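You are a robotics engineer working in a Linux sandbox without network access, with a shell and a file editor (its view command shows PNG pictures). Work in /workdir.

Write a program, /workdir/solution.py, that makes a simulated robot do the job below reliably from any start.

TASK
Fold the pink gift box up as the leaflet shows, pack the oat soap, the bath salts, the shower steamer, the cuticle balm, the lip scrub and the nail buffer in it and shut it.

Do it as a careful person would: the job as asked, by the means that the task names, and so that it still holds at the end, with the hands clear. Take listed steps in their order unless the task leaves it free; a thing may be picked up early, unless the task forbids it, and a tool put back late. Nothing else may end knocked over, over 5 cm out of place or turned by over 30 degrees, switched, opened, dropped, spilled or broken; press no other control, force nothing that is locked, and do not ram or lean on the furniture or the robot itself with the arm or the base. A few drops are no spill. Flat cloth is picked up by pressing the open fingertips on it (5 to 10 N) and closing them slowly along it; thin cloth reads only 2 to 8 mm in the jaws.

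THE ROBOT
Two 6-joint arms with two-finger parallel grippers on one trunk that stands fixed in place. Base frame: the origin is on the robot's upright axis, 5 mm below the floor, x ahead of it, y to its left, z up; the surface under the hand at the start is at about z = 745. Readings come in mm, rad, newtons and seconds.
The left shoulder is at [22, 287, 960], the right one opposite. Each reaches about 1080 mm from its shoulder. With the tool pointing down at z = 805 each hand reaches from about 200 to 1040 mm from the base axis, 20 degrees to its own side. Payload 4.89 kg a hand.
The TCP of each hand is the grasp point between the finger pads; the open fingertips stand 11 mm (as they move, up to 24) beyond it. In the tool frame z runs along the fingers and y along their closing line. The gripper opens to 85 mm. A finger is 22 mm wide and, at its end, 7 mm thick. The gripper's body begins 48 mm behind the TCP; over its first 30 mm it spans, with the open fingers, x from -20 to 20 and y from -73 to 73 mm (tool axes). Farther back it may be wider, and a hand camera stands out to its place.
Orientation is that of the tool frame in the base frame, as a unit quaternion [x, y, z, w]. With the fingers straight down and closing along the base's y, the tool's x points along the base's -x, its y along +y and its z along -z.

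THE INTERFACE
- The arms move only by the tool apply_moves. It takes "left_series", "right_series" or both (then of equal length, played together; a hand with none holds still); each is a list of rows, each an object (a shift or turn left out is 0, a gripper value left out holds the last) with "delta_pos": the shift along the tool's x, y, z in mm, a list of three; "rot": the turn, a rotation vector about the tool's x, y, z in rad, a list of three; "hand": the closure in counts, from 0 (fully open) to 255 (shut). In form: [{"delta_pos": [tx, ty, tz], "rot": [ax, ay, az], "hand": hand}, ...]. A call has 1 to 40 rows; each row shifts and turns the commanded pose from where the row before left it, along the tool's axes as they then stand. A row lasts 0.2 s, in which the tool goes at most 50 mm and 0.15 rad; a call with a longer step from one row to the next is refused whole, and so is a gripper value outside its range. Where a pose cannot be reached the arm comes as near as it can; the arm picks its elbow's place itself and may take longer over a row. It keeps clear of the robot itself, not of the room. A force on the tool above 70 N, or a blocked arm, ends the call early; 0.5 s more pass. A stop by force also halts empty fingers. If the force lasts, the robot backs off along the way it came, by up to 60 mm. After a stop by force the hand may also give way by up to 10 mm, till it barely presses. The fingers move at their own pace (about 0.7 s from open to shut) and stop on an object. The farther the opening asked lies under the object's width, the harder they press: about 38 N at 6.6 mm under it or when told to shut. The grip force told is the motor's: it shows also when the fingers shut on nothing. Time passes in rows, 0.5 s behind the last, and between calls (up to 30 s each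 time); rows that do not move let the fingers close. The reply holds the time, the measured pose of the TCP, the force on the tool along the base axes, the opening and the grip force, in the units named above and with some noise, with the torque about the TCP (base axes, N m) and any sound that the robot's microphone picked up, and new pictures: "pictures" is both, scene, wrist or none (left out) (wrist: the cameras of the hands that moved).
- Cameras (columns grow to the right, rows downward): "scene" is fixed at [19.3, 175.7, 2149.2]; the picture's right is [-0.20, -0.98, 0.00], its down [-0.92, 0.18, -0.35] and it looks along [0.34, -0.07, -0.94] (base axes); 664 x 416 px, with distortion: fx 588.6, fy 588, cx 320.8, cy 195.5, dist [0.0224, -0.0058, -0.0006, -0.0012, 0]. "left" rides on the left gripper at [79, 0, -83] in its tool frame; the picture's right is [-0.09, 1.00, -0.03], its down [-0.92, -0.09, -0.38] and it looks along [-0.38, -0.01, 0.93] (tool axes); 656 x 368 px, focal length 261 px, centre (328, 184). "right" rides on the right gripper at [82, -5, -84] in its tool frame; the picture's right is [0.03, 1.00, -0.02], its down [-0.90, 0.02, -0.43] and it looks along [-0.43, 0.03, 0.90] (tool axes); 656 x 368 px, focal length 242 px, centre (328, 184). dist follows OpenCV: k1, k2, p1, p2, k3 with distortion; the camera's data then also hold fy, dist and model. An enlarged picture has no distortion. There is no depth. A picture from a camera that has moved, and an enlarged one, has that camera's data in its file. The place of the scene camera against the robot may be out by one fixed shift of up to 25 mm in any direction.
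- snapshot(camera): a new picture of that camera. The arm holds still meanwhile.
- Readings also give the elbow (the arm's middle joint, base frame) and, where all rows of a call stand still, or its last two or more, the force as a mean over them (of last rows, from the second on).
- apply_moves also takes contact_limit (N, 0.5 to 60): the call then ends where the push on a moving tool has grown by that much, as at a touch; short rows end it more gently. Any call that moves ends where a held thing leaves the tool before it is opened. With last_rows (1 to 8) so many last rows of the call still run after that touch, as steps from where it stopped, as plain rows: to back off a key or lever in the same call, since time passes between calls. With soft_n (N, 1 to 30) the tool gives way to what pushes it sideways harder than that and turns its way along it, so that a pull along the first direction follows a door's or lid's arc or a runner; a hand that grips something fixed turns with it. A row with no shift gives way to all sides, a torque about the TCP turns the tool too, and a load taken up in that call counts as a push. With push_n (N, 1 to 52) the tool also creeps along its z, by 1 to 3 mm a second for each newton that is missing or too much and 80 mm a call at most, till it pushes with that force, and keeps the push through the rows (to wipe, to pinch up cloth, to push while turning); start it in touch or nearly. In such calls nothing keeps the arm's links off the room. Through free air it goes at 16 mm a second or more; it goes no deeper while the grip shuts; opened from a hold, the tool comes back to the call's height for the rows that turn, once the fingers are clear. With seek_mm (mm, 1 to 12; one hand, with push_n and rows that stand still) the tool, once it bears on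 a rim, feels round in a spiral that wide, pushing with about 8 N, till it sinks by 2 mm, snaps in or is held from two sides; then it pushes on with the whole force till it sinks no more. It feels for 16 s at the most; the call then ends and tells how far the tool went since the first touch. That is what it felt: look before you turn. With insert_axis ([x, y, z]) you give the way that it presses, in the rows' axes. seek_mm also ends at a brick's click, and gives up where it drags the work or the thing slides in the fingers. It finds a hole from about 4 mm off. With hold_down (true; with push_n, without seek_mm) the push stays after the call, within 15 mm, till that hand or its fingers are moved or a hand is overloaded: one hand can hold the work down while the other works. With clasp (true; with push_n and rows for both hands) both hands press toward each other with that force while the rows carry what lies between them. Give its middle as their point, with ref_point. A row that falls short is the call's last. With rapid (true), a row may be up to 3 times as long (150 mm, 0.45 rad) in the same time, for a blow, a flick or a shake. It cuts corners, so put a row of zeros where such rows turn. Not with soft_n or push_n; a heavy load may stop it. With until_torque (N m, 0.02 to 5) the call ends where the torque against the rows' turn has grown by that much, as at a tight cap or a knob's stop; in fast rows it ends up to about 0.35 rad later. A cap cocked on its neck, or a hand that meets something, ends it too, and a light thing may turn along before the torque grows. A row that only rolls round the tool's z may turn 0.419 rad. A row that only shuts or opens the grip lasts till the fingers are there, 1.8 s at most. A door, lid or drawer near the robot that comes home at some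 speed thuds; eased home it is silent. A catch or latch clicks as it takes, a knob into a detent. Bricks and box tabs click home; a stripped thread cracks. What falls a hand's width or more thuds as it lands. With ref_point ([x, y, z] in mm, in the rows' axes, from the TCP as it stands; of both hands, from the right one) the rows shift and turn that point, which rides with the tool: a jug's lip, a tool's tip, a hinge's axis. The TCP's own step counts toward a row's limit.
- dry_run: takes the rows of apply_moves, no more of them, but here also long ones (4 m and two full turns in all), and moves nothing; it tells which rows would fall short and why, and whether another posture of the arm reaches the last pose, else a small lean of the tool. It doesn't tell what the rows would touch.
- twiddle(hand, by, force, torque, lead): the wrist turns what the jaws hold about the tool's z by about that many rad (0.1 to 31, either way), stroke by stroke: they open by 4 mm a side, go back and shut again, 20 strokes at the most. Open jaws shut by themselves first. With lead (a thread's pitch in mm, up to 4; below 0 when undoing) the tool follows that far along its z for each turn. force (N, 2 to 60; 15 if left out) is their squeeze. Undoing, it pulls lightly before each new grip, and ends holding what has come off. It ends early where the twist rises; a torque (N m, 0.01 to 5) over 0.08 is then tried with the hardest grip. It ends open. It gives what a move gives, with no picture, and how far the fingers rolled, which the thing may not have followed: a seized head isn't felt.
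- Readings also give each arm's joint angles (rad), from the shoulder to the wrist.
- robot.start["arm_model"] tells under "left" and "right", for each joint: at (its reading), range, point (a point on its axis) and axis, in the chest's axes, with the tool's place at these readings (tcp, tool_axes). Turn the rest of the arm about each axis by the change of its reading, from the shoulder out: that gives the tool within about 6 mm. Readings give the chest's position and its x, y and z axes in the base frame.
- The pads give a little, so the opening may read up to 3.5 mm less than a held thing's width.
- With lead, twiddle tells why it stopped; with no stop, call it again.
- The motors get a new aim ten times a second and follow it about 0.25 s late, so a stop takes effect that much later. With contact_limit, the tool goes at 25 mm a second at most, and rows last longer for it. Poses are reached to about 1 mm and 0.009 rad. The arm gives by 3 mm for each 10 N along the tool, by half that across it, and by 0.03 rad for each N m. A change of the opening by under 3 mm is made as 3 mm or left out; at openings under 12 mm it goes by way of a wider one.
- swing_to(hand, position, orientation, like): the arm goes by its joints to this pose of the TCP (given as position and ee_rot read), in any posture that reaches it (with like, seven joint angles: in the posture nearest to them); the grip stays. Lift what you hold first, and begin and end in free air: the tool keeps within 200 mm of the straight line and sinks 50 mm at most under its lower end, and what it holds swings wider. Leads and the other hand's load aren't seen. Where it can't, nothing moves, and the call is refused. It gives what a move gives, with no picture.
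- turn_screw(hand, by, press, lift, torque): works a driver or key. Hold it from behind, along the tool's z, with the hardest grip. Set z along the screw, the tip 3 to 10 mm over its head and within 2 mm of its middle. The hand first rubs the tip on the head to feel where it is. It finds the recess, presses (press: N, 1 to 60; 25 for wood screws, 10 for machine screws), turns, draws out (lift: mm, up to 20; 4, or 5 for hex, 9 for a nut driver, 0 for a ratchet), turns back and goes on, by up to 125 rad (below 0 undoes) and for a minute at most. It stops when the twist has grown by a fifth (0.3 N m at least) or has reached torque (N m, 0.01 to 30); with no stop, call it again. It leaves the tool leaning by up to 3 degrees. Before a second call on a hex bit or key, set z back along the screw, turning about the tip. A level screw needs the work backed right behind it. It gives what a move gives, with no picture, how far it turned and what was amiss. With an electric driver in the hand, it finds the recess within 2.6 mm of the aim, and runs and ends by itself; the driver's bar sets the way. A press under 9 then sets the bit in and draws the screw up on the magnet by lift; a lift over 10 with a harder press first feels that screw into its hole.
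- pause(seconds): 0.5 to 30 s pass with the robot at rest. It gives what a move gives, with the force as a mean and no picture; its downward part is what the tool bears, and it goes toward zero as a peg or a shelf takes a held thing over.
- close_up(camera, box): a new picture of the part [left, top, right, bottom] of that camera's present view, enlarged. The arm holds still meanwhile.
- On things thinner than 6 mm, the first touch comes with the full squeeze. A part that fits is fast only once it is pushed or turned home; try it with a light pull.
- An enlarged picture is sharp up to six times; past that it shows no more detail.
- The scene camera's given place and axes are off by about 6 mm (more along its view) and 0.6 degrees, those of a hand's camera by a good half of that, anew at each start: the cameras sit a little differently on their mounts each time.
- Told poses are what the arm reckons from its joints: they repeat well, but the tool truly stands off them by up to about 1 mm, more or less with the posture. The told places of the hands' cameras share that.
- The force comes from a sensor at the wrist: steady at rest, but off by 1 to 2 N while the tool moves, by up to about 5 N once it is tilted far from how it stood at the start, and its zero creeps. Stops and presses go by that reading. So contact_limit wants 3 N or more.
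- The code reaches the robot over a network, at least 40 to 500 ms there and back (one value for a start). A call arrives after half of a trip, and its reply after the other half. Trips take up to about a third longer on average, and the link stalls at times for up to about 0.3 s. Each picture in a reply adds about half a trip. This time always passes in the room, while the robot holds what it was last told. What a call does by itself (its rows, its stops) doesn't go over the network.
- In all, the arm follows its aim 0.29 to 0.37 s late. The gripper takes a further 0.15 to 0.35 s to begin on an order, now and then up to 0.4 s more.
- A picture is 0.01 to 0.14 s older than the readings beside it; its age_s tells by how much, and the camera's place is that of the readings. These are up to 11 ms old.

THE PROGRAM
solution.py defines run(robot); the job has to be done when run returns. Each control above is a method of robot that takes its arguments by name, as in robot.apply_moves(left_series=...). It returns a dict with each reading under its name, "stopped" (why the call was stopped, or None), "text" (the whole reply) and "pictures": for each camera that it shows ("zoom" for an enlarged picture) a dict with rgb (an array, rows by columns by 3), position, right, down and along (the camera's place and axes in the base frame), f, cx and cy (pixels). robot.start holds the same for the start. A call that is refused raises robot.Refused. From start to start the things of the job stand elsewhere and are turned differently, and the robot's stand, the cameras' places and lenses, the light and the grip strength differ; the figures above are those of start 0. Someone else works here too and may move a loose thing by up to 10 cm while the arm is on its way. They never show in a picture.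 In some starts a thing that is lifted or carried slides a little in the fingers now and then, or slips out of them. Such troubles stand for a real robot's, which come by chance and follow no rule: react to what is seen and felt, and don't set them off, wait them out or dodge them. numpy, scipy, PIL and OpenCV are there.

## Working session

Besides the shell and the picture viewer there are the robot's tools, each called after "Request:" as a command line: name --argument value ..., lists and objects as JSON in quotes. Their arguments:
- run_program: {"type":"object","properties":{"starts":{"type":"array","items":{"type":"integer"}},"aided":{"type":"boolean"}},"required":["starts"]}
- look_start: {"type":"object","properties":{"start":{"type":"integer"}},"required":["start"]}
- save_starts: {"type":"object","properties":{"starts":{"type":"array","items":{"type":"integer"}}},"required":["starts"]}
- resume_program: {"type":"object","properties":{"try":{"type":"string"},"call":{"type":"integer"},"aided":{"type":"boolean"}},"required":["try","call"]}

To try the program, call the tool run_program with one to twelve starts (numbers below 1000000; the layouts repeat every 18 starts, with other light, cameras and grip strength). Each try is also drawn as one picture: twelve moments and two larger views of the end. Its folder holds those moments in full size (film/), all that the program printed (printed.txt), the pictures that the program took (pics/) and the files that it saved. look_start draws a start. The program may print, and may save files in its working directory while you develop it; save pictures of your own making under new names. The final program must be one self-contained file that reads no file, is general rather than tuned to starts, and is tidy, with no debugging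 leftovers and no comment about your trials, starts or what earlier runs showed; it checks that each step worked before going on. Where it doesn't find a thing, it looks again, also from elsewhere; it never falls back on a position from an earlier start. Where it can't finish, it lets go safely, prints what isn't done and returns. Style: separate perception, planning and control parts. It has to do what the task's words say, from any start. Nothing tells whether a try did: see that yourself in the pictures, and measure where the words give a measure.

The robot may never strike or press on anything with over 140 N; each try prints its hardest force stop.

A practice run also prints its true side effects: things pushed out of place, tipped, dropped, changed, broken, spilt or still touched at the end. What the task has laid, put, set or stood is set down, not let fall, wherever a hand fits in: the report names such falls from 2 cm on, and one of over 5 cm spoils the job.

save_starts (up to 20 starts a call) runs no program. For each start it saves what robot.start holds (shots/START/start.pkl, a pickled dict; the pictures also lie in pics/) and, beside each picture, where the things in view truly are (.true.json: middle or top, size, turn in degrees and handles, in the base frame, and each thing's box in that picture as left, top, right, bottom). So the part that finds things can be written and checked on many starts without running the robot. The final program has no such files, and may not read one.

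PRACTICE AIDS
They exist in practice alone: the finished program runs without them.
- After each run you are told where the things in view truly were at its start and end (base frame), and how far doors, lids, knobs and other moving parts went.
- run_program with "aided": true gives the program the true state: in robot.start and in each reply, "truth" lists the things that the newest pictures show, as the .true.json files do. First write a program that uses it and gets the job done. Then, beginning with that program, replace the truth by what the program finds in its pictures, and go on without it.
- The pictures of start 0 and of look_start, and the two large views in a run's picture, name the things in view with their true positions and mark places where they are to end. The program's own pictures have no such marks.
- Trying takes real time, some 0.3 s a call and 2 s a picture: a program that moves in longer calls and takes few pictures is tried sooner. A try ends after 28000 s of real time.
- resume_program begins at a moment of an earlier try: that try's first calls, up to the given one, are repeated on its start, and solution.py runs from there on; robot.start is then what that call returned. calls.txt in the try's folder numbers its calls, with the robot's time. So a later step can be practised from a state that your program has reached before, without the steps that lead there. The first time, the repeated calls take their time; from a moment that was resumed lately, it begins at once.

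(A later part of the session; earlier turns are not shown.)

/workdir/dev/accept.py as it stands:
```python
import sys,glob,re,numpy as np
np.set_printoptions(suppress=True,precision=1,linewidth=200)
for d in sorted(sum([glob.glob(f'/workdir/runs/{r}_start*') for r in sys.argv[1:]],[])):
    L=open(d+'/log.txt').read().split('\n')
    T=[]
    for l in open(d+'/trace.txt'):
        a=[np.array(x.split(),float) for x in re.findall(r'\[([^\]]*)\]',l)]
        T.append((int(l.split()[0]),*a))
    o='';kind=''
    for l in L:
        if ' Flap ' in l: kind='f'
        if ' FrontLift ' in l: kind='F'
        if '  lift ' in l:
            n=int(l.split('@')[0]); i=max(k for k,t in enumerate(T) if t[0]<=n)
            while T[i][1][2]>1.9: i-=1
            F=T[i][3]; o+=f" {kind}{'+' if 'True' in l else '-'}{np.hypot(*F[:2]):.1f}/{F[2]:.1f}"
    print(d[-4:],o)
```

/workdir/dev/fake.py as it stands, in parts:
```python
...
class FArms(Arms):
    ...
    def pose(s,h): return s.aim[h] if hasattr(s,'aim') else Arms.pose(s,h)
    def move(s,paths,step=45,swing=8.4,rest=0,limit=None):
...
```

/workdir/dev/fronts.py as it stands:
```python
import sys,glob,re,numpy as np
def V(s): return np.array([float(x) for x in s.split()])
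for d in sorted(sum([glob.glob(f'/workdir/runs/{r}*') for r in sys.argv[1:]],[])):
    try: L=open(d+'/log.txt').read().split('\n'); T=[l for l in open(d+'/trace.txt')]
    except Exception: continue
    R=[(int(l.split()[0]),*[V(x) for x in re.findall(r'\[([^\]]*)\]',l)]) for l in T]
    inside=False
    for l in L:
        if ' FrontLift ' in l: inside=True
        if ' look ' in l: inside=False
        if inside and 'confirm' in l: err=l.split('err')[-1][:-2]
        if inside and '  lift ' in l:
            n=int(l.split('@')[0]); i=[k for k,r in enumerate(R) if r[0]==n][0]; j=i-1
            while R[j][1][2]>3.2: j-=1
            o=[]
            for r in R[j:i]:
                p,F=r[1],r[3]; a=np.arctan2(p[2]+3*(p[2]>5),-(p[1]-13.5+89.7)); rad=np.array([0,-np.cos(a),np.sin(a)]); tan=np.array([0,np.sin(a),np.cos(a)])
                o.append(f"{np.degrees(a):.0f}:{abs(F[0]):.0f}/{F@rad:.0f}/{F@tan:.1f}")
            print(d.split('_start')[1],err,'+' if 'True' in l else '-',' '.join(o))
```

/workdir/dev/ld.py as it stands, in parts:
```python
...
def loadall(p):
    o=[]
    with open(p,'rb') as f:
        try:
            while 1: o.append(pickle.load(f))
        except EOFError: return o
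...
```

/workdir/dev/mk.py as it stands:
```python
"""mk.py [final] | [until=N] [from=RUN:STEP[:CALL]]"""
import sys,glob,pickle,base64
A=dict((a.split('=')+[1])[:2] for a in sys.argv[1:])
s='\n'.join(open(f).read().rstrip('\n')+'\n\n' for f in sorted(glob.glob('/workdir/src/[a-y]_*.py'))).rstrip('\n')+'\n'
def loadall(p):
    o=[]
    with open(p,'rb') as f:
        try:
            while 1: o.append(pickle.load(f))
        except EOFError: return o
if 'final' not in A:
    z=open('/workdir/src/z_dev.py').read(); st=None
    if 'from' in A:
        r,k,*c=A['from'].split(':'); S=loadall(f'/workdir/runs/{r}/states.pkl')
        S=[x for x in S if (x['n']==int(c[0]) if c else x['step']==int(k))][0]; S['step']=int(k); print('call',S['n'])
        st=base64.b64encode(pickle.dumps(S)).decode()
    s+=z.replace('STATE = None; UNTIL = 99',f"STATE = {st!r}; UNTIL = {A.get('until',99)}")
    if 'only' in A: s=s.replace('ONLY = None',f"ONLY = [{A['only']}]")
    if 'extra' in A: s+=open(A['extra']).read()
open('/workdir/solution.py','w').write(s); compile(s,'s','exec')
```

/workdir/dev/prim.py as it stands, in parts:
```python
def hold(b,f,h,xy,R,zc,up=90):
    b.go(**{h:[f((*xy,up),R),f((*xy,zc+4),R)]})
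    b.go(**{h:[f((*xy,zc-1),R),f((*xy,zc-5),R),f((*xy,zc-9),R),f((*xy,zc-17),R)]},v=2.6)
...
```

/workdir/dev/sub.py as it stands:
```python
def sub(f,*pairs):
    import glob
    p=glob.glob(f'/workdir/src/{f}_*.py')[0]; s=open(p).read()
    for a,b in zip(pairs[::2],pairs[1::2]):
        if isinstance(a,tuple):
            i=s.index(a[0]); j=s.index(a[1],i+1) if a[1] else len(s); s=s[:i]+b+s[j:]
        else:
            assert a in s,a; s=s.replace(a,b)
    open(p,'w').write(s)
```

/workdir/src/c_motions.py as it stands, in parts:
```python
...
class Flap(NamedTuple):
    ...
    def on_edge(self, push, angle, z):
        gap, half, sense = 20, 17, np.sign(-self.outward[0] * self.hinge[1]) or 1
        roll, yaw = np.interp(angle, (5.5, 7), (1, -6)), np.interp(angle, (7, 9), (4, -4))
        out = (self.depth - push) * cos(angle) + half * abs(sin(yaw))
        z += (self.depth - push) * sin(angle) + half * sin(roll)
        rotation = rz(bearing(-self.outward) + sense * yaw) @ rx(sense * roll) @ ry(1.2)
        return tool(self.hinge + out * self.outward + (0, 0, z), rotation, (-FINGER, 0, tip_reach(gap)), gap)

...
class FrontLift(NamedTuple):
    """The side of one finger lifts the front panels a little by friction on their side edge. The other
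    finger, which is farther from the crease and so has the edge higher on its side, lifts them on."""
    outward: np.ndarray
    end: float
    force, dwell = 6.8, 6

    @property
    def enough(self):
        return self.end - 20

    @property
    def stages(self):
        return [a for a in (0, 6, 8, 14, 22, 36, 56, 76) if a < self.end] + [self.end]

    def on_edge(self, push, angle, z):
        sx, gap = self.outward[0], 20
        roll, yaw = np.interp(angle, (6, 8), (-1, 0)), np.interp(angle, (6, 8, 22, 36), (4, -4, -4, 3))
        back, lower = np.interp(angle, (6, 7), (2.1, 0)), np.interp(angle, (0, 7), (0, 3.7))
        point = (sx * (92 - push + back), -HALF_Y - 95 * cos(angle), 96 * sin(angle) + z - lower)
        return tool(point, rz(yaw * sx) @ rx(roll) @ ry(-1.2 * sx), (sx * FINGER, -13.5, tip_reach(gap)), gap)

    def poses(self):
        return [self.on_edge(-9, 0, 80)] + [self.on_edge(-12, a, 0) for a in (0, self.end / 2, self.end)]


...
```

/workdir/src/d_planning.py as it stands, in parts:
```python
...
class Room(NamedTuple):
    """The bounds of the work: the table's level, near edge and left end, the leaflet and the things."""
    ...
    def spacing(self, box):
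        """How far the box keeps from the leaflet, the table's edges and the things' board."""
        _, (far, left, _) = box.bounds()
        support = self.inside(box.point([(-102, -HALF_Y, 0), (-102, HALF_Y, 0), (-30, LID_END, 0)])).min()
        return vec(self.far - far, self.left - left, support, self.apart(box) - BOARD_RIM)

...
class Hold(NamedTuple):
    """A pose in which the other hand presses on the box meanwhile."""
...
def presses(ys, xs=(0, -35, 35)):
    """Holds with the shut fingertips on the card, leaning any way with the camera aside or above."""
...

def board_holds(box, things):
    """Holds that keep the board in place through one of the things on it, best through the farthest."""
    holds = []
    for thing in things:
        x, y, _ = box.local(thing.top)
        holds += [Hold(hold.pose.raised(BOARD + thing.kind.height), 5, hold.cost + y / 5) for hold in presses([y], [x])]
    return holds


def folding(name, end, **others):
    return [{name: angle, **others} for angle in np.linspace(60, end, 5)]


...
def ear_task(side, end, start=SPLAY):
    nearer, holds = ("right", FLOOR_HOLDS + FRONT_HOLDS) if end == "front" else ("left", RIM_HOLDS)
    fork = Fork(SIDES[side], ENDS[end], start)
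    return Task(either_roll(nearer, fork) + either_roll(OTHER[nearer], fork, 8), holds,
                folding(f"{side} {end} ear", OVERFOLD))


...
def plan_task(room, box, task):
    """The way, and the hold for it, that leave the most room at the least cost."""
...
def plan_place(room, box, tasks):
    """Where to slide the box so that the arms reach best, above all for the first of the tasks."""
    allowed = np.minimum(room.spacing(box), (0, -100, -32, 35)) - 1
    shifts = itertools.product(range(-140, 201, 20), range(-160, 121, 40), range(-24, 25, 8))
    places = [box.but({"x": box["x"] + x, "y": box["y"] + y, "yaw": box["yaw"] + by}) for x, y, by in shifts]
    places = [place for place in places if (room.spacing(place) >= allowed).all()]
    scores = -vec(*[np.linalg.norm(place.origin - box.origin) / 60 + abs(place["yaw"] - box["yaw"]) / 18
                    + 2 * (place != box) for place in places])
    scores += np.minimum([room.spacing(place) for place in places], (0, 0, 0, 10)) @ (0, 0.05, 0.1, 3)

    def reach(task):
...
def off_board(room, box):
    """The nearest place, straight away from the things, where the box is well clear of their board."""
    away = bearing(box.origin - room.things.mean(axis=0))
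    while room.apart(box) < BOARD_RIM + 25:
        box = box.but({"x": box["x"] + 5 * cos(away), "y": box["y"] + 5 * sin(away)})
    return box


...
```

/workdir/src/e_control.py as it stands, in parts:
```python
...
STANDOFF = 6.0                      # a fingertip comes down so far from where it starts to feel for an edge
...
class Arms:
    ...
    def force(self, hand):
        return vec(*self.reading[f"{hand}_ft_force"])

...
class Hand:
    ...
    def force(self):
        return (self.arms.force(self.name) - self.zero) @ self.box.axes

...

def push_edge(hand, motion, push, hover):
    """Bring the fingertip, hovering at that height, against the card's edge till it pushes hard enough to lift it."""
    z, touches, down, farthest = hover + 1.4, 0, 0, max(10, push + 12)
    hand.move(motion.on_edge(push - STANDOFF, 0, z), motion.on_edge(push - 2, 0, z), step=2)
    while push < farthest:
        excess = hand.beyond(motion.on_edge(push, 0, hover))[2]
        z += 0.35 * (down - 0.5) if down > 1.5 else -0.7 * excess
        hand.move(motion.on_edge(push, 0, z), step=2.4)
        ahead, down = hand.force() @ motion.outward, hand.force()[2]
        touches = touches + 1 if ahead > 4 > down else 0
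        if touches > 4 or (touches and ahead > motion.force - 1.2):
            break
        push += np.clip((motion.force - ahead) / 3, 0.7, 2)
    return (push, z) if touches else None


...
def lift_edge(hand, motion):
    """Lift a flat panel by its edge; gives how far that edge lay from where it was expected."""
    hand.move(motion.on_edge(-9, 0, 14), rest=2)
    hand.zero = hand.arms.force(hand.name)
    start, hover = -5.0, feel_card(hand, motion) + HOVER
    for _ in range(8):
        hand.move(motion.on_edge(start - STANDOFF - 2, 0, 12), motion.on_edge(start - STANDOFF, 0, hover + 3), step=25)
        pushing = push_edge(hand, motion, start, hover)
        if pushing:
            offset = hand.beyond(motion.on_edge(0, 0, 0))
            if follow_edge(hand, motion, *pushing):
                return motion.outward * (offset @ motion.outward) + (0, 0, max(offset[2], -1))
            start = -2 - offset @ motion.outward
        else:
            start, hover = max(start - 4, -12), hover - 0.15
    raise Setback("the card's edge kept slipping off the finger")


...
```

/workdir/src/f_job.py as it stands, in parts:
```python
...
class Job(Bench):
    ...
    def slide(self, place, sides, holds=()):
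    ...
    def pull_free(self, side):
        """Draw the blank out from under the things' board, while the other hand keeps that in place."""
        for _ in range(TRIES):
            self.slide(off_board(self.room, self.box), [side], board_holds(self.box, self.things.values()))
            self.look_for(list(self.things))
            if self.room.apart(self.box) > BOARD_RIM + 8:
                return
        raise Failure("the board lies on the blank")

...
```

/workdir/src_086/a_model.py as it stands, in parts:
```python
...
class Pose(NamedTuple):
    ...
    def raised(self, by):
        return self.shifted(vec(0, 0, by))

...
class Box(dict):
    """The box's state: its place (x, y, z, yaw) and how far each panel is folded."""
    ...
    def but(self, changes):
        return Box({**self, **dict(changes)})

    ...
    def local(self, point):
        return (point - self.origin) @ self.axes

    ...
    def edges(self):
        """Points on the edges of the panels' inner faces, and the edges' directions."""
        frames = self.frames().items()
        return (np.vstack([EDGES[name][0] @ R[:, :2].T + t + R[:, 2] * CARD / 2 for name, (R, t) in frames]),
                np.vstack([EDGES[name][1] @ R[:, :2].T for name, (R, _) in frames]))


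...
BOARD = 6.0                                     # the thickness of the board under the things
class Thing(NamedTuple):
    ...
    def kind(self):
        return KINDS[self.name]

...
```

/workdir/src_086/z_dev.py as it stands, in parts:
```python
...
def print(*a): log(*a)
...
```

View /workdir/runs/087_start2064/film.png

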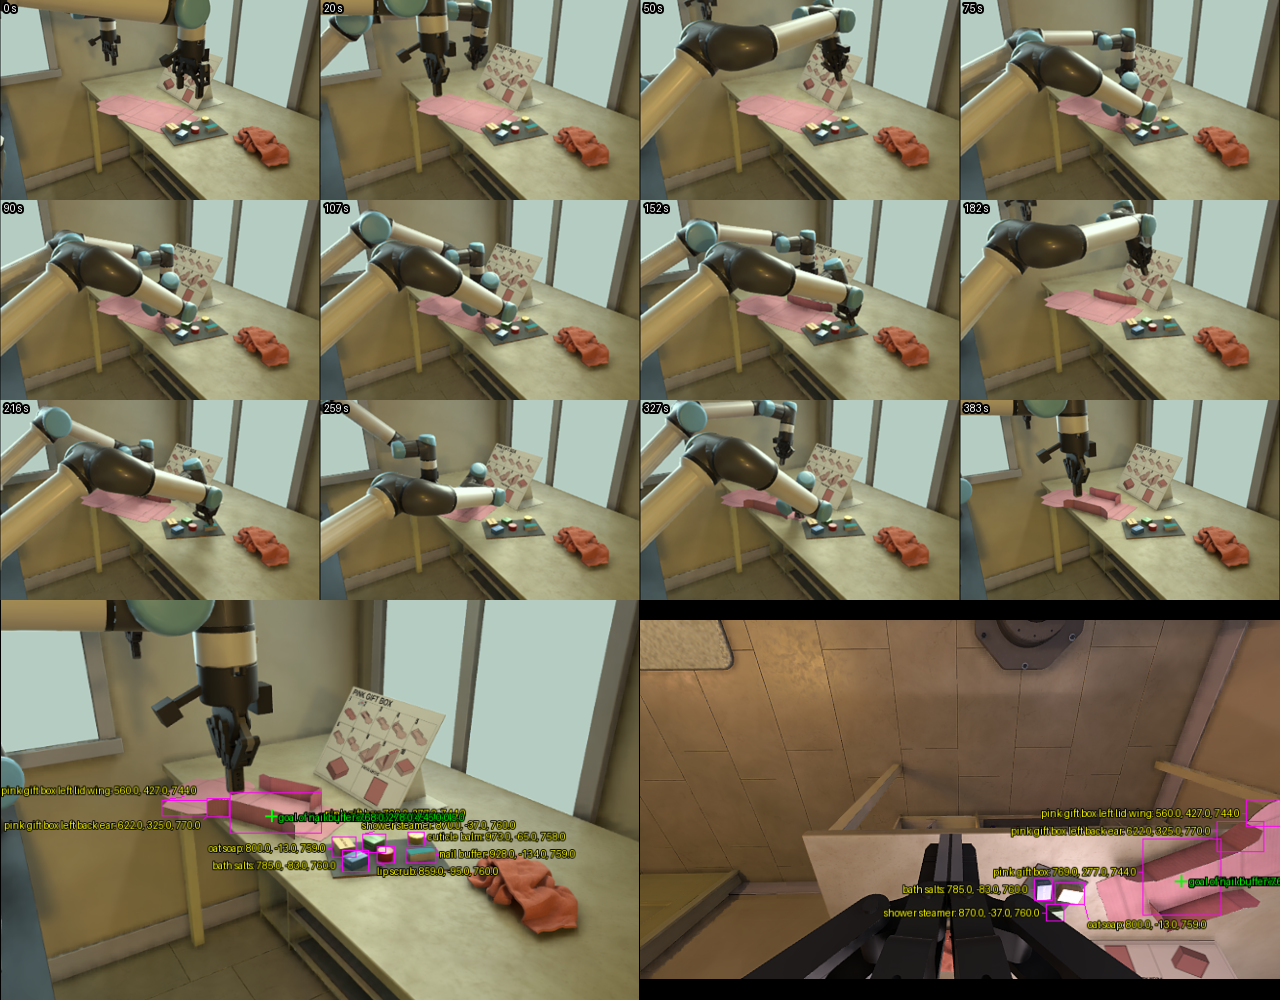

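```bash
cd /workdir && cat dev/ld.py && cat > /tmp/t.py <<'E'
exec(open('/workdir/dev/ld.py').read())
S=loadall('/workdir/runs/087_start2064/states.pkl')[-1]
box,room=Box(S['box']),Room(*S['room']); print(room[:4],room.spacing(box))
t=ear_task('near','front',box['near front ear'])
for by,dx,dy in ((0,0,0),(-8,0,0),(-16,0,0),(-24,0,0),(-16,-20,0),(-16,-40,0),(-24,-40,0),(-24,-40,-40)):
    b=box.but({'yaw':box['yaw']+by,'x':box['x']+dx,'y':box['y']+dy})
    print(by,dx,dy,room.spacing(b).round(),[(w.hand[0],w.flipped,round(plan_task(room,b,t._replace(ways=[w])).margin)) for w in t.ways])
p=plan_place(room,box,[t]); print([p[k]-box[k] for k in 'x y yaw'.split()])
E
python3 /tmp/t.py
```

```text
import pickle,json,glob,time,sys
from PIL import Image
for f in sorted(glob.glob('/workdir/src/[a-y]_*.py')): exec(compile(open(f).read(),f,'exec'))
np.set_printoptions(suppress=True,precision=1,linewidth=200)
def start(s): return pickle.load(open(f'/workdir/shots/{s}/start.pkl','rb'))
def truth(s):
    T={}
    for c in ('scene','left','right'):
        d=json.load(open(f'/workdir/shots/{s}/pics/000_{c}.true.json')); T.update({t['name']:t for t in (d if isinstance(d,list) else d['things'])})
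    return T
def tbox(s):
    T=truth(s)['pink gift box']; return Box.flat(*T['centre'][:2],T['centre'][2]-1,T['yaw'])
def pic(path):
    p=json.load(open(path[:-4]+'.json')); p['rgb']=np.array(Image.open(path).convert('RGB')); return p
def overlay(v,box,k=2):
    im=cv2.resize(v.rgb.astype(np.uint8),None,fx=k,fy=k,interpolation=cv2.INTER_CUBIC)
    for q in v.project(box.edges()[0]):
        if abs(q).max()<2000: cv2.circle(im,tuple(np.round((q+.5)*k-.5).astype(int).tolist()),1,(0,0,255),-1)
    return im
def loadall(p):
    o=[]
    with open(p,'rb') as f:
        try:
            while 1: o.append(pickle.load(f))
        except EOFError: return o
def snaps(run):
    """call number -> picture file"""
    calls=[int(l.split()[0]) for l in open(f'/workdir/runs/{run}/calls.txt') if 'snapshot' in l]
    fs=[f for f in sorted(glob.glob(f'/workdir/runs/{run}/pics/*.png'),key=lambda f:int(f.split('/')[-1].split('_')[0])) if '/000_' not in f]
    return dict(zip(calls[::-1],fs[::-1]))
def tile(ims,cols,path='/tmp/a.png'):
    ims=list(ims)+[np.zeros_like(ims[0])]*(-len(ims)%cols)
    Image.fromarray(np.vstack([np.hstack(ims[i:i+cols]) for i in range(0,len(ims),cols)])).save(path)
def getview(run,n,mounts,box):
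    f=snaps(run)[n]; h='left' if 'left' in f else 'right'; return View(h,pic(f),mounts[h],box)
def marks(v,box,k=1.5):
    im=cv2.resize(v.rgb.astype(np.uint8),None,fx=k,fy=k,interpolation=cv2.INTER_CUBIC)
    cs,_=cv2.findContours(cv2.resize(v.silhouette(box.faces()),None,fx=k,fy=k),cv2.RETR_LIST,cv2.CHAIN_APPROX_NONE); cv2.drawContours(im,cs,-1,(0,0,255),1)
    for q in match_outline(v,box,4).pixels: cv2.circle(im,tuple(np.round((q+.5)*k-.5).astype(int).tolist()),2,(0,255,0),-1)
    return im
def evid(v,k=1.5): return cv2.resize(np.dstack([(v.evidence*110+128).astype(np.uint8)]*3),None,fx=k,fy=k)
(np.float64(742.9), (np.float64(628.8899084341442), np.float64(-0.009999999999999676)), np.float64(990.3995202514952), np.float64(487.1197688049298)) [  46.7 -142.3  -26.2   28.4]
0 0 0 [  47. -142.  -26.   28.] [('r', False, -177), ('r', True, -285), ('l', False, -22), ('l', True, -159)]
-8 0 0 [  67. -153.   12.   41.] [('r', False, -79), ('r', True, -255), ('l', False, 0), ('l', True, -352)]
-16 0 0 [  90. -156.   27.   48.] [('r', False, 0), ('r', True, -215), ('l', False, 0), ('l', True, -174)]
-24 0 0 [  97. -152.   37.   50.] [('r', False, 3), ('r', True, -334), ('l', False, 20), ('l', True, -318)]
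-16 -20 0 [ 110. -156.    7.   52.] [('r', False, 15), ('r', True, -179), ('l', False, 0), ('l', True, -160)]
-16 -40 0 [ 130. -156.  -13.   56.] [('r', False, 20), ('r', True, -142), ('l', False, 14), ('l', True, -145)]
-24 -40 0 [ 137. -152.   -3.   52.] [('r', False, 20), ('r', True, -410), ('l', False, 20), ('l', True, -346)]
-24 -40 -40 [ 137. -112.   -3.   12.] [('r', False, 20), ('r', True, -302), ('l', False, 20), ('l', True, -387)]
[np.float64(0.0), np.float64(0.0), np.float64(0.0)]
```

```bash
cd /workdir && python3 dev/accept.py 087; python3 dev/fronts.py 087 | cut -c1-170; grep -n -B12 -A8 "setback" runs/087_start2078/log.txt | cut -c1-160
```

```text
2010  f+7.4/0.0 f+5.6/1.1 F+7.3/1.9 f+5.3/-0.4 f+6.2/0.0 f+7.3/0.1
2064  f+6.8/1.6 f+7.5/0.4
2065  f+6.1/1.4 f+6.2/-0.5 F-6.7/1.5 F+6.2/0.4 f+5.4/0.1 f-5.2/0.5 f-7.5/0.3 f+7.4/0.2 f+6.6/0.2
2073  f+7.6/1.6 f+5.6/0.4 F+5.8/-0.7 f+5.4/-0.2 f+7.7/1.9 f+5.2/0.4
2074  f+7.1/2.7 f+7.6/2.8 F+7.4/3.6 f+5.9/0.8 f+6.1/1.4 f+8.0/0.7
2076  f+5.8/0.7 f+5.5/0.0 F-6.8/-0.1 F-5.9/2.3 F-6.3/0.0 F+6.0/-0.2 f+8.4/0.2 f+7.0/0.6 f+7.9/-0.6
2078  f+7.0/2.3 f+6.9/0.7 F+6.0/1.1 f+6.0/-0.5 f+8.1/2.7 f-6.2/3.5 f-5.6/0.3 f-5.1/0.8 f-5.3/0.3 f-5.9/0.9 f-5.1/0.6 f-5.8/-0.2 f+6.2/0.5
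2079  f+6.4/1.9 f+5.4/0.3 F-7.4/2.4 F-6.4/0.9 F-7.0/1.0 F-6.8/0.7 F-6.2/0.2 F+6.8/2.2 f+8.5/0.1 f+6.5/2.5 f+5.6/0.7
2080  f+7.4/-0.4 f+8.1/-0.3 F-6.3/1.9 F-7.0/1.3 F-6.3/1.8 F+6.0/-0.4 f+6.7/-0.2 f+7.7/1.1 f+6.9/0.9
2083  f+7.3/3.2 f+6.1/0.0 F+6.5/1.1 f+5.5/-0.3 f+6.8/0.7 f+6.6/0.6
2086  f+7.3/1.0 f+5.3/0.1 F+7.4/2.7 f+6.2/1.7 f+6.5/-0.6 f+6.9/0.8
2088  f+6.0/3.5 f+6.1/-0.5 F-6.6/-0.1 F-5.9/1.5 F-6.2/0.6 F+7.5/0.6 f+7.7/0.0 f+5.6/0.5 f+5.4/-0.2
2010 [-1.6,0.4,0.6] + 1:7/-0/1.9 7:5/1/-1.2 9:6/1/-1.2 14:6/1/-2.1 22:5/-0/-1.7 37:6/1/-1.6 57:7/0/-1.3 77:5/-1/-1.4 96:7/-2/-2.0
2065 [-1.3,1.6,1.0] - -0:7/1/1.5 6:5/1/-0.9 8:4/1/-2.0 14:5/0/-1.8 22:6/1/-1.9 36:0/-1/-0.7
2065 [-1.3,1.6,1.0] + 0:6/1/0.4 6:7/-0/-1.5 8:3/-0/-1.2 14:5/-0/-2.3 22:6/0/-2.1 36:4/-1/-2.1 56:7/-1/-1.5 76:6/-2/-1.5 96:7/-3/-2.6
2073 [-0.7,-0.2,0.5] + 1:6/-1/-0.7 7:5/0/-1.7 8:2/-0/-1.7 14:6/-1/-1.8 22:4/-1/-2.4 37:7/-0/-2.2 57:6/-2/-1.8 77:5/-4/-1.7 96:6/-5/-3.1
2074 [-0.8,-0.4,0.4] + -0:7/1/3.6 6:6/-1/-1.1 7:4/-0/-1.3 13:4/-1/-1.5 21:8/-0/-2.0 36:6/1/-1.7 56:9/0/-1.6 76:6/-0/-1.6 96:8/-2/-2.5
2076 [-0.7,-1.1,0.4] - 0:7/0/-0.1 6:7/0/-2.0 8:0/-0/-1.9
2076 [-0.7,-1.1,0.4] - 0:6/1/2.3 6:0/-0/-1.5
2076 [-0.7,-1.1,0.4] - 0:6/0/-0.0 7:0/0/-1.5
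2076 [-0.7,-1.1,0.4] + 0:6/0/-0.2 6:4/1/-1.9 8:3/0/-1.4 14:5/0/-2.2 22:7/-2/-2.8 37:7/-2/-2.5 57:7/-3/-2.3 76:6/-6/-1.8 96:7/-6/-3.1
2078 [-3.1,1.1,1.0] + 1:6/1/1.1 7:4/1/-1.3 9:6/-1/-1.3 15:6/-1/-1.7 22:3/0/-2.0 37:7/2/-1.5 57:5/1/-1.4 77:5/-0/-1.8 96:6/-1/-2.3
2079 [-0.9,0.4,0.3] - 0:7/-0/2.4 6:0/0/-0.6
2079 [-0.9,0.4,0.3] - 0:6/-0/0.9 6:1/-0/0.4
2079 [-0.9,0.4,0.3] - 0:7/-1/1.0 6:0/0/-0.2
2079 [-0.9,0.4,0.3] - 0:7/-0/0.7 6:7/-1/-0.7 8:5/-0/-0.6 14:6/-1/-1.2 22:4/0/-1.4 37:0/-1/-0.5
2079 [-0.9,0.4,0.3] - 0:6/0/0.2 6:0/-0/-0.9
2079 [-0.9,0.4,0.3] + 0:7/-1/2.2 6:6/-0/-1.3 8:4/1/-0.6 14:7/1/-1.5 22:3/1/-1.3 36:7/1/-2.3 56:7/0/-1.1 76:7/1/-1.9 96:8/-2/-2.2
2080 [-0.8,0.2,0.0] - 1:6/2/1.9 7:0/1/-0.4
2080 [-0.8,0.2,0.0] - 1:7/1/1.3 7:6/2/-1.0 8:0/0/-0.7
2080 [-0.8,0.2,0.0] - 1:6/1/1.8 7:0/-0/-0.5
2080 [-0.8,0.2,0.0] + 1:6/1/-0.4 7:6/1/-2.1 8:2/-0/-1.4 14:5/0/-1.7 22:6/0/-1.8 37:6/1/-2.1 57:8/-1/-1.7 77:7/-2/-1.9 96:8/-3/-2.5
2083 [-2.6,1.2,1.0] + -1:6/1/1.1 5:5/-1/-0.3 7:4/-1/-0.8 13:6/0/-1.6 21:5/1/-1.9 36:6/2/-1.7 56:5/2/-1.7 76:6/1/-1.5 96:5/0/-2.1
2086 [-1.9,-0.8,0.4] + 0:7/1/2.7 6:8/0/-1.4 8:4/-0/-1.2 14:5/-0/-1.5 22:4/-0/-1.8 36:8/2/-1.5 56:7/0/-1.5 76:7/2/-1.3 96:7/2/-1.1
2088 [0.4,-1.1,-0.3] - 0:7/0/-0.1 6:6/-1/-1.3 8:1/-1/-0.2
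2088 [0.4,-1.1,-0.3] - -0:6/0/1.5 6:0/-1/-0.9
2088 [0.4,-1.1,-0.3] - -0:6/-1/0.6 6:0/-0/-0.8
2088 [0.4,-1.1,-0.3] + -0:8/1/0.6 6:8/0/-1.9 8:4/-0/-1.5 14:5/-0/-1.8 22:5/-1/-1.8 36:6/2/-2.0 56:7/-1/-1.5 76:7/-2/-1.5 96:6/-3/-2.4
97-378@853 look 199 0.76 at[474,232,-7] err[1.5,1.7,0.5] bw=20/22 nwg=92/93 nbe=86/92 fw=88/89 fwg=92/92 fbe=89/93
98-378@853 Flap left m20 hold[  0. 179.] to-90/20 cam180
99-382@869   touch right -0.3
100-385@873   press [-1. -4. 28.]
101-387@876   confirm 57 0.98 ['err[8.0,-3.1,2.0]']
102-403@896   lift False push3.8 z-0.8
103-410@904   lift False push2.7 z-0.3
104-417@912   lift False push2.6 z0.4
105-436@932   lift False push2.2 z-0.4
106-443@939   lift False push2.3 z-0.1
107-450@947   lift False push2.2 z-0.1
108-458@956   lift False push2.9 z-0.4
109:461@960 setback: the card's edge kept slipping off the finger
110-464@969 look 211 0.79 at[474,232,-7] err[1.5,1.4,0.7] bw=20/21 nwg=92/92 nbe=87/92 fw=88/89 fwg=92/92 fbe=90/93
111-464@969 Flap left flip m20 hold[  0. 178.] to-90/35 cam180
112-467@982   touch right -0.8
113-470@986   press [-2. -5. 27.]
114-472@990   confirm 52 0.83 ['err[2.5,-3.2,1.4]']
115-491@1014   lift True push1.5 z-0.2
116-499@1034 look 227 0.83 at[475,228,-6] err[1.8,-3.1,0.8] bw=17/19 l=0/-2 tf=63/69 nwg=92/92 nbe=88/92 fwg=92/92 fbe=91/93
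117-499@1034 done: fold the lid's wings and tuck flap
```

```bash
cd /workdir && awk '($1>=404 && $1<=417) || ($1>=437 && $1<=450) || ($1>=478 && $1<=491)' runs/087_start2078/trace.txt | sed 's/  */ /g; s/\[ /[/g; s/ O .*//' | head -60;  awk '$1>=150 && $1<=200' runs/087_start2079/trace.txt | sed 's/  */ /g; s/\[ /[/g; s/ O .*//; s/-170.5 //' | head -50
```

```text
404 l [-0.8 376.8 3.5] off [0.4 -0.4 0.4] F [-0.4 -0.2 -0.1]
405 l [-0.8 372.8 1.9] off [0.3 -0.6 0.5] F [-0.3 -0. 0.2]
406 l [-0.8 370.8 0.5] off [0.1 0.2 0.5] F [-0.4 -0.1 0.3]
407 l [-0.8 368.8 0.1] off [0.1 0.9 0.7] F [-0.5 2.7 1.4]
408 l [-0.8 367.6 -0.1] off [0.1 1.8 1. ] F [-0.1 5.6 0.3]
409 l [-0.8 367.4 3.9] off [0.3 -0.7 0.3] F [0.1 0.1 0. ]
410 l [-0.8 382.3 5.3] off [0. -0.5 0.1] F [-0.2 -0.6 0.2]
411 l [-0.8 377.4 3.5] off [-0.1 -0.8 0.4] F [0. -0.4 0.4]
412 l [-0.8 373.4 1.9] off [-0.3 -0.1 0.5] F [-0.2 -0. 0.3]
413 l [-0.8 371.4 0.5] off [-0.3 -0.3 0.6] F [-0.4 -0.1 0.1]
414 l [-0.8 369.4 0. ] off [0.3 0.4 1. ] F [0.3 1. 1.9]
415 l [-0.8 367.6 0.5] off [0.1 1.3 0.4] F [0.5 5.1 0.8]
416 l [-0.8 367.4 4.6] off [-0.2 -0.5 0.5] F [-0.2 -0.5 -0.3]
417 l [-0.8 382.4 6. ] off [-0.2 -0.7 0.7] F [0.1 -0.8 -0.1]
437 l [-0.8 377.6 3.3] off [0.1 -0.3 0.5] F [0. -0.3 0.2]
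438 l [-0.8 373.6 1.7] off [-0.4 -0. 0.1] F [-0.2 -0.2 0. ]
439 l [-0.8 371.6 0.7] off [-0.1 -0.5 0.2] F [0. -0.2 0.2]
440 l [-0.8 369.6 0.3] off [-0.2 0.5 0.4] F [0.7 1.3 0.8]
441 l [-0.8 367.9 0. ] off [-0.2 1.6 0.8] F [0.4 5.9 0.9]
442 l [-0.8 367.7 4.1] off [-0.4 -0.8 0.3] F [-0.2 -0.2 0.1]
443 l [-0.8 382.7 5.5] off [-0.4 -0.5 0.4] F [-0.3 -0.6 0.1]
444 l [-0.8 377.5 3.3] off [0.1 -0.3 0.5] F [-0.2 -0.3 -0.2]
445 l [-0.8 373.5 1.7] off [0.5 -0.2 0.4] F [-0.1 0.1 -0.3]
446 l [-0.8 371.5 0.4] off [0.2 -0.5 0.4] F [-0.3 -0.4 -0.2]
447 l [-0.8 369.5 0.1] off [0.2 0.5 0.3] F [-0.3 1.8 -0.1]
448 l [-0.8 368.1 0. ] off [0.1 1.6 0.5] F [-0.2 5.1 0.6]
449 l [-0.8 367.9 4.1] off [-0.3 -0.7 -0.2] F [-0. -0.6 -0.1]
450 l [-0.8 382.8 5.5] off [-0.5 -0.3 0.4] F [-0.1 -0.8 0.2]
478 l [-0.8 381.3 3.5] off [-1. -0.4 0.4] F [-0. 0.4 0.3]
479 l [-0.8 377.3 1.9] off [-0.6 -0.8 0.6] F [-0.2 0.6 0.1]
480 l [-0.8 375.3 0.4] off [-0.3 -0.4 0.1] F [-0.3 0.4 0.4]
481 l [-0.8 373.3 0.4] off [-0.5 -0.1 0.4] F [-0.3 0.8 0.4]
482 l [-0.8 371.5 0.1] off [-0.3 -0.7 0.5] F [0.1 0.8 0. ]
483 l [-0.8 369.7 0. ] off [-0.3 0.7 0.6] F [0.1 3.3 0.8]
484 l [-0.8 368.8 -0.1] off [-0.5 1.3 0.5] F [0.4 6.2 0.5]
485 l [-0.8 368.6 4.1] off [-0.4 1.3 0.2] F [-0.1 5.8 -0.9]
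486 l [-0.8 368.3 3.1] off [-0.6 1.3 0.8] F [0.9 5.6 0.2]
487 l [0.8 368. 4.6] off [-0.9 1.4 0.7] F [0.6 7.3 -0.2]
488 l [0.8 366.9 10.5] off [-0.6 1.4 0.1] F [1.2 6.2 -0.9]
489 l [0.8 363.6 18. ] off [-0.9 2. 0.7] F [0.1 7.2 1. ]
491 l [0.8 376.8 25.1] off [-1. -0.6 -0.1] F [0.4 -0.1 -0.1]
150 r [-68.1 4.1] off [-0.2 -0.5 0.2] F [0.2 -0.2 0.4]
151 r [-68.1 0.1] off [-0.1 0.1 2.1] F [1. 1.2 3.3]
152 r [-68.1 -0.9] off [-0.1 0.1 3. ] F [0.5 1. 6. ]
153 r [-68.1 13.1] off [-0.3 -0.6 0.8] F [-0.5 0. -0.2]
154 r [-115.1 3.9] off [-0.4 -0.2 0.6] F [0.2 0.1 0.9]
155 r [-111.1 2.3] off [-0.3 -0.5 0.4] F [-0.4 0.1 0.8]
156 r [-109.1 1. ] off [-0.7 -0.6 1.1] F [-0.2 1. 0.6]
157 r [-107.1 0.2] off [0. -0.2 0.9] F [-0.1 0.1 -0.1]
158 r [-105.1 0.1] off [-0.3 -0.3 0.6] F [-0.7 -0.3 1.2]
159 r [-103.1 0.2] off [-1.5 -0.1 1. ] F [-3.5 0.4 0.4]
160 r [-102. -0. ] off [-1.9 0. 1.1] F [-7.4 0.3 2.4]
161 r [-102. -169.9 6.8] off [-0.3 -0.7 0.6] F [-0. -0.4 -0.6]
162 r [-117. -169.9 6.8] off [-0.3 -0.3 1. ] F [0.8 0.4 0.4]
163 r [-112. 3.9] off [0.3 -0.7 0.6] F [-0. -0.4 0.7]
164 r [-108. 2.3] off [-0.6 -0.5 1.1] F [-0.4 0.6 0.5]
165 r [-106. 0.5] off [0.2 -0.1 0.7] F [0.5 0.9 0.4]
166 r [-104. 0.3] off [-0.7 -0. 0.4] F [-1.5 -0.5 1.5]
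167 r [-102.2 0.4] off [-2. -0.1 0.4] F [-6.4 0.1 0.9]
168 r [-102.2 -169.9 7.3] off [-0.5 -0.5 0.1] F [0.6 0.1 0.4]
169 r [-117.2 -169.9 7.3] off [-0.5 -0.4 1.1] F [1. 0.2 0.1]
170 r [-112.2 3.9] off [0. -0.5 0.9] F [0.2 -0.4 0.6]
171 r [-108.2 2.3] off [-0.1 -0.4 0.7] F [-0.4 0.1 0. ]
172 r [-106.2 0.8] off [-0.4 -0.2 0.3] F [-0.6 -0.1 0.1]
173 r [-104.2 0.6] off [-0.5 -0.4 0.8] F [-0.2 -0.1 0.3]
174 r [-102.2 0.3] off [-1.7 -0.1 1.3] F [-5. -0.1 2.3]
175 r [-101.5 0.9] off [-2.2 -0.1 0.7] F [-4.9 -0. 2.8]
176 r [-100.8 1.7] off [-0.4 -0.6 0.9] F [-0.7 0.2 1.3]
177 r [-98.8 0.5] off [-1.3 -0.2 1.9] F [-2. -0. 4.3]
178 r [-97.2 1.8] off [-0.2 -0.2 0.6] F [-0.8 1.1 1.8]
179 r [-95.2 2.3] off [-0.7 -0.4 0.6] F [-0.3 0.1 0.1]
180 r [-116.2 3.7] off [-0.1 -0.1 0.7] F [1. 0. 0.3]
181 r [-112.2 2.1] off [0.1 -0.4 0.7] F [-0.4 1.1 0.5]
182 r [-110.2 0.6] off [-0. -0.3 0.4] F [0. 0.3 0.1]
183 r [-108.2 0.4] off [-0.2 -0.4 0.8] F [0.5 -0.6 -0.1]
184 r [-106.2 0.1] off [-0.5 -0.6 0.8] F [-0.8 0.7 0.9]
185 r [-104.2 -0.1] off [-0.6 -0.5 0.8] F [-1.5 -0.5 1. ]
186 r [-102.4 -0.1] off [-1.7 -0.2 0.9] F [-4.3 -0.4 2.6]
187 r [-101.5 0.7] off [-2.4 -0.3 0.2] F [-7. 0.7 1. ]
188 r [-101.5 -169.9 7.5] off [-0.2 -0.4 0.6] F [0.1 -0.2 -0.2]
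189 r [-116.5 -169.9 7.5] off [-0.5 -0.4 0.8] F [0.6 0. 0.6]
190 r [-112. 3.7] off [-0.5 0.2 0.8] F [0.9 0.2 0. ]
191 r [-108. 2.1] off [-0.5 -0.3 0.4] F [-0.1 0.5 0. ]
192 r [-106. 0.8] off [-0.4 -0.4 1.1] F [0.1 1.1 1. ]
193 r [-104. 0. ] off [-0.6 -0.1 0.9] F [-0.5 0.4 0.4]
194 r [-102. -0.1] off [-2.1 0. 1.1] F [-4.9 -0.6 2.8]
195 r [-101.3 0.7] off [-2.5 -0.2 0. ] F [-6.8 0.5 0.7]
196 r [-101.3 -169.9 7.5] off [-2.4 -0.4 -0. ] F [-6.8 0.6 -0.8]
197 r [-101.1 -171.1 10.6] off [-1.1 -0.5 0.2] F [-5.4 0.4 -0.7]
198 r [-100.7 -169.2 20.4] off [-1.6 -0.5 0.2] F [-5.5 0.2 -1.3]
199 r [-100.4 -165.1 33.2] off [-1.7 -0.7 -0.6] F [-4.2 -0.6 -1.3]
```

```bash
cd /workdir && python3 dev/fronts.py 083 | cut -c1-90 | grep -v 2065
```

```text
2053 [-0.2,1.2,0.6] - 0:8/1/1.1 5:8/1/-0.5 11:7/2/-0.8 19:6/0/-1.7 31:8/3/-1.5 47:8/5/-1.8
2053 [-0.2,1.2,0.6] + 0:9/2/0.5 5:6/-3/-1.7 12:7/-3/-1.4 20:5/-1/-1.1 31:5/-2/-2.1 47:7/-2
2054 [-1.3,0.6,0.7] - -0:8/0/0.2 5:7/-0/-0.2 11:0/-1/-0.0
2054 [-1.3,0.6,0.7] + 0:8/-1/0.0 5:6/0/-0.3 11:6/-1/-0.7 19:7/1/-1.3 31:8/2/-1.6 47:8/4/-0
2057 [-2.2,-0.1,0.5] + 1:8/3/-0.0 5:6/2/-1.4 12:6/2/-1.8 20:7/1/-2.1 31:6/2/-1.9 48:9/3/-1
2059 [-0.1,-0.7,0.2] + -0:8/-0/0.8 5:6/1/-1.2 11:7/2/-1.8 19:7/1/-2.2 30:8/2/-2.5 47:10/5/
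2063 [-2.8,1.0,1.0] - 1:8/2/0.7 5:7/2/-1.2 12:7/1/-1.8 20:0/-0/-1.6
2063 [-2.8,1.0,1.0] + 1:8/2/0.6 6:7/2/-1.8 12:6/0/-1.8 20:8/2/-2.5 31:9/2/-2.2 48:6/3/-1.8
2066 [-0.6,1.1,0.4] - -0:7/3/-0.1 5:6/2/-1.4 11:6/3/-1.5 19:6/2/-1.5 31:0/0/-0.4
2066 [-2.5,-1.6,0.3] + 0:7/3/1.9 5:5/2/-0.3 12:5/1/-2.0 20:5/2/-0.7 31:7/1/-2.0 47:7/3/-1.
2067 [-3.5,1.0,1.0] - 0:8/1/1.2 5:6/3/-1.4 11:6/2/-1.6 19:6/1/-2.0 31:0/-0/-0.9
2067 [-3.5,1.0,1.0] - 0:9/2/1.1 5:6/3/-1.6 11:7/2/-1.7 19:0/-0/-1.0
2067 [-3.5,1.0,1.0] + 0:8/2/0.4 5:7/3/-1.4 12:7/1/-2.4 20:6/1/-1.1 31:8/1/-2.1 47:10/5/-1.
2069 [-2.4,1.4,0.7] - 0:8/1/-0.1 5:7/1/-0.9 11:5/0/-1.0 19:8/1/-1.4 31:8/3/-1.7 47:0/-0/-0
2069 [-2.4,1.4,0.7] + 0:8/2/0.4 5:5/-2/-1.1 12:4/-2/-1.7 20:4/-3/-1.4 31:7/-1/-2.4 47:6/-2
2072 [-1.6,1.3,0.5] - 1:8/2/-0.6 6:5/0/-0.9 12:6/1/-1.6 20:0/1/-0.4
2072 [-1.6,1.3,0.5] + 1:8/1/0.4 6:6/0/-1.2 12:6/1/-1.9 20:7/1/-0.8 31:8/2/-2.1 48:7/3/-1.8
```

```bash
cd /workdir && python3 - <<'E'
exec(open('dev/sub.py').read())
sub('e','def push_edge(hand, motion, push, hover):','def push_edge(hand, motion, push, hover, force):',
"against the card's edge till it pushes hard enough to lift it.","against the card's edge till it pushes with that force.",
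'ahead > motion.force - 1.2','ahead > force - 1.2','np.clip((motion.force - ahead) / 3','np.clip((force - ahead) / 3',
'''    for _ in range(8):
        hand.move(motion.on_edge(start - STANDOFF - 2''','''    for more in (0, 1, 2, 0, 1, 2, -1, 1):
        hand.move(motion.on_edge(start - STANDOFF - 2''','push_edge(hand, motion, start, hover)','push_edge(hand, motion, start, hover, motion.force + more)')
sub('c','force, dwell = 6.8, 6','force, dwell = 7.5, 6')
sub('d','allowed = np.minimum(room.spacing(box), (0, -100, -32, 35)) - 1','allowed = np.minimum(room.spacing(box) - (1, 20, 1, 1), (-1, -100, -32, 35))',
('def board_holds(','def folding('),'''def board_holds(box, place, things):
    """Holds through a thing that keep the board from following the box, best right behind its deepest corner."""
    away = (place.origin - box.origin) / np.linalg.norm(place.origin - box.origin)
    corner, holds = min(box.edges()[0], key=away.dot), []
    for thing in things:
        x, y, _ = box.local(thing.top)
        cost = (abs(np.cross(thing.top - corner, away)[2]) + (thing.top - corner) @ away) / 5
        holds += [Hold(hold.pose.raised(BOARD + thing.kind.height), 6, hold.cost + cost) for hold in presses([y], [x])]
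    return holds


''')
sub('f','''            self.slide(off_board(self.room, self.box), [side], board_holds(self.box, self.things.values()))
''','''            place = off_board(self.room, self.box)
            self.slide(place, [side], board_holds(self.box, place, self.things.values()))
''')
E
python3 dev/mk.py until=4; python3 dev/fake.py -v 12 | cut -c1-150 | head -24
```

```text
12 Flap:lf19 hold[4.0,-31.0] to-135/35 cam135
Pinch[-26,112,0]:l20 hold[-62.0,-256.0] to90/20 cam180
Pinch[-60,0,-24]:l20
Flap:l20 hold[0.0,-29.0] to-90/35 cam180
Fork:l18 hold[-66.0,-161.0] to-135/35 cam135
Fork:r20 hold[0.0,29.0] to90/35 cam180
FrontLift:r20 hold[0.0,-31.0] to90/35 cam180
Pinch:l20
Pinch:l20
Roll:r20 hold[0.0,29.0] to90/35 cam180
Fork:l20 hold[-55.0,-90.0] to-90/20 cam-90
Fork:l20 hold[0.0,-87.0] to-180/0 cam-90
Pinch[40,-120,16]:l20
Pinch:r20
Flap:lf20 hold[0.0,178.0] to-90/35 cam180
Flap:l20 hold[0.0,178.0] to-90/35 cam180
Flap:l20 hold[0.0,178.0] to-90/35 cam180
buffer69/12
scrub69/12
steamer73/0
soap68/12
salts73/0
balm64/24
  room -2 left row12/14 p[647. 476. 924.] yaw-73 slack311 other[784.  28. 954.] limbs45512,13 hh427 hb513 bh489
```

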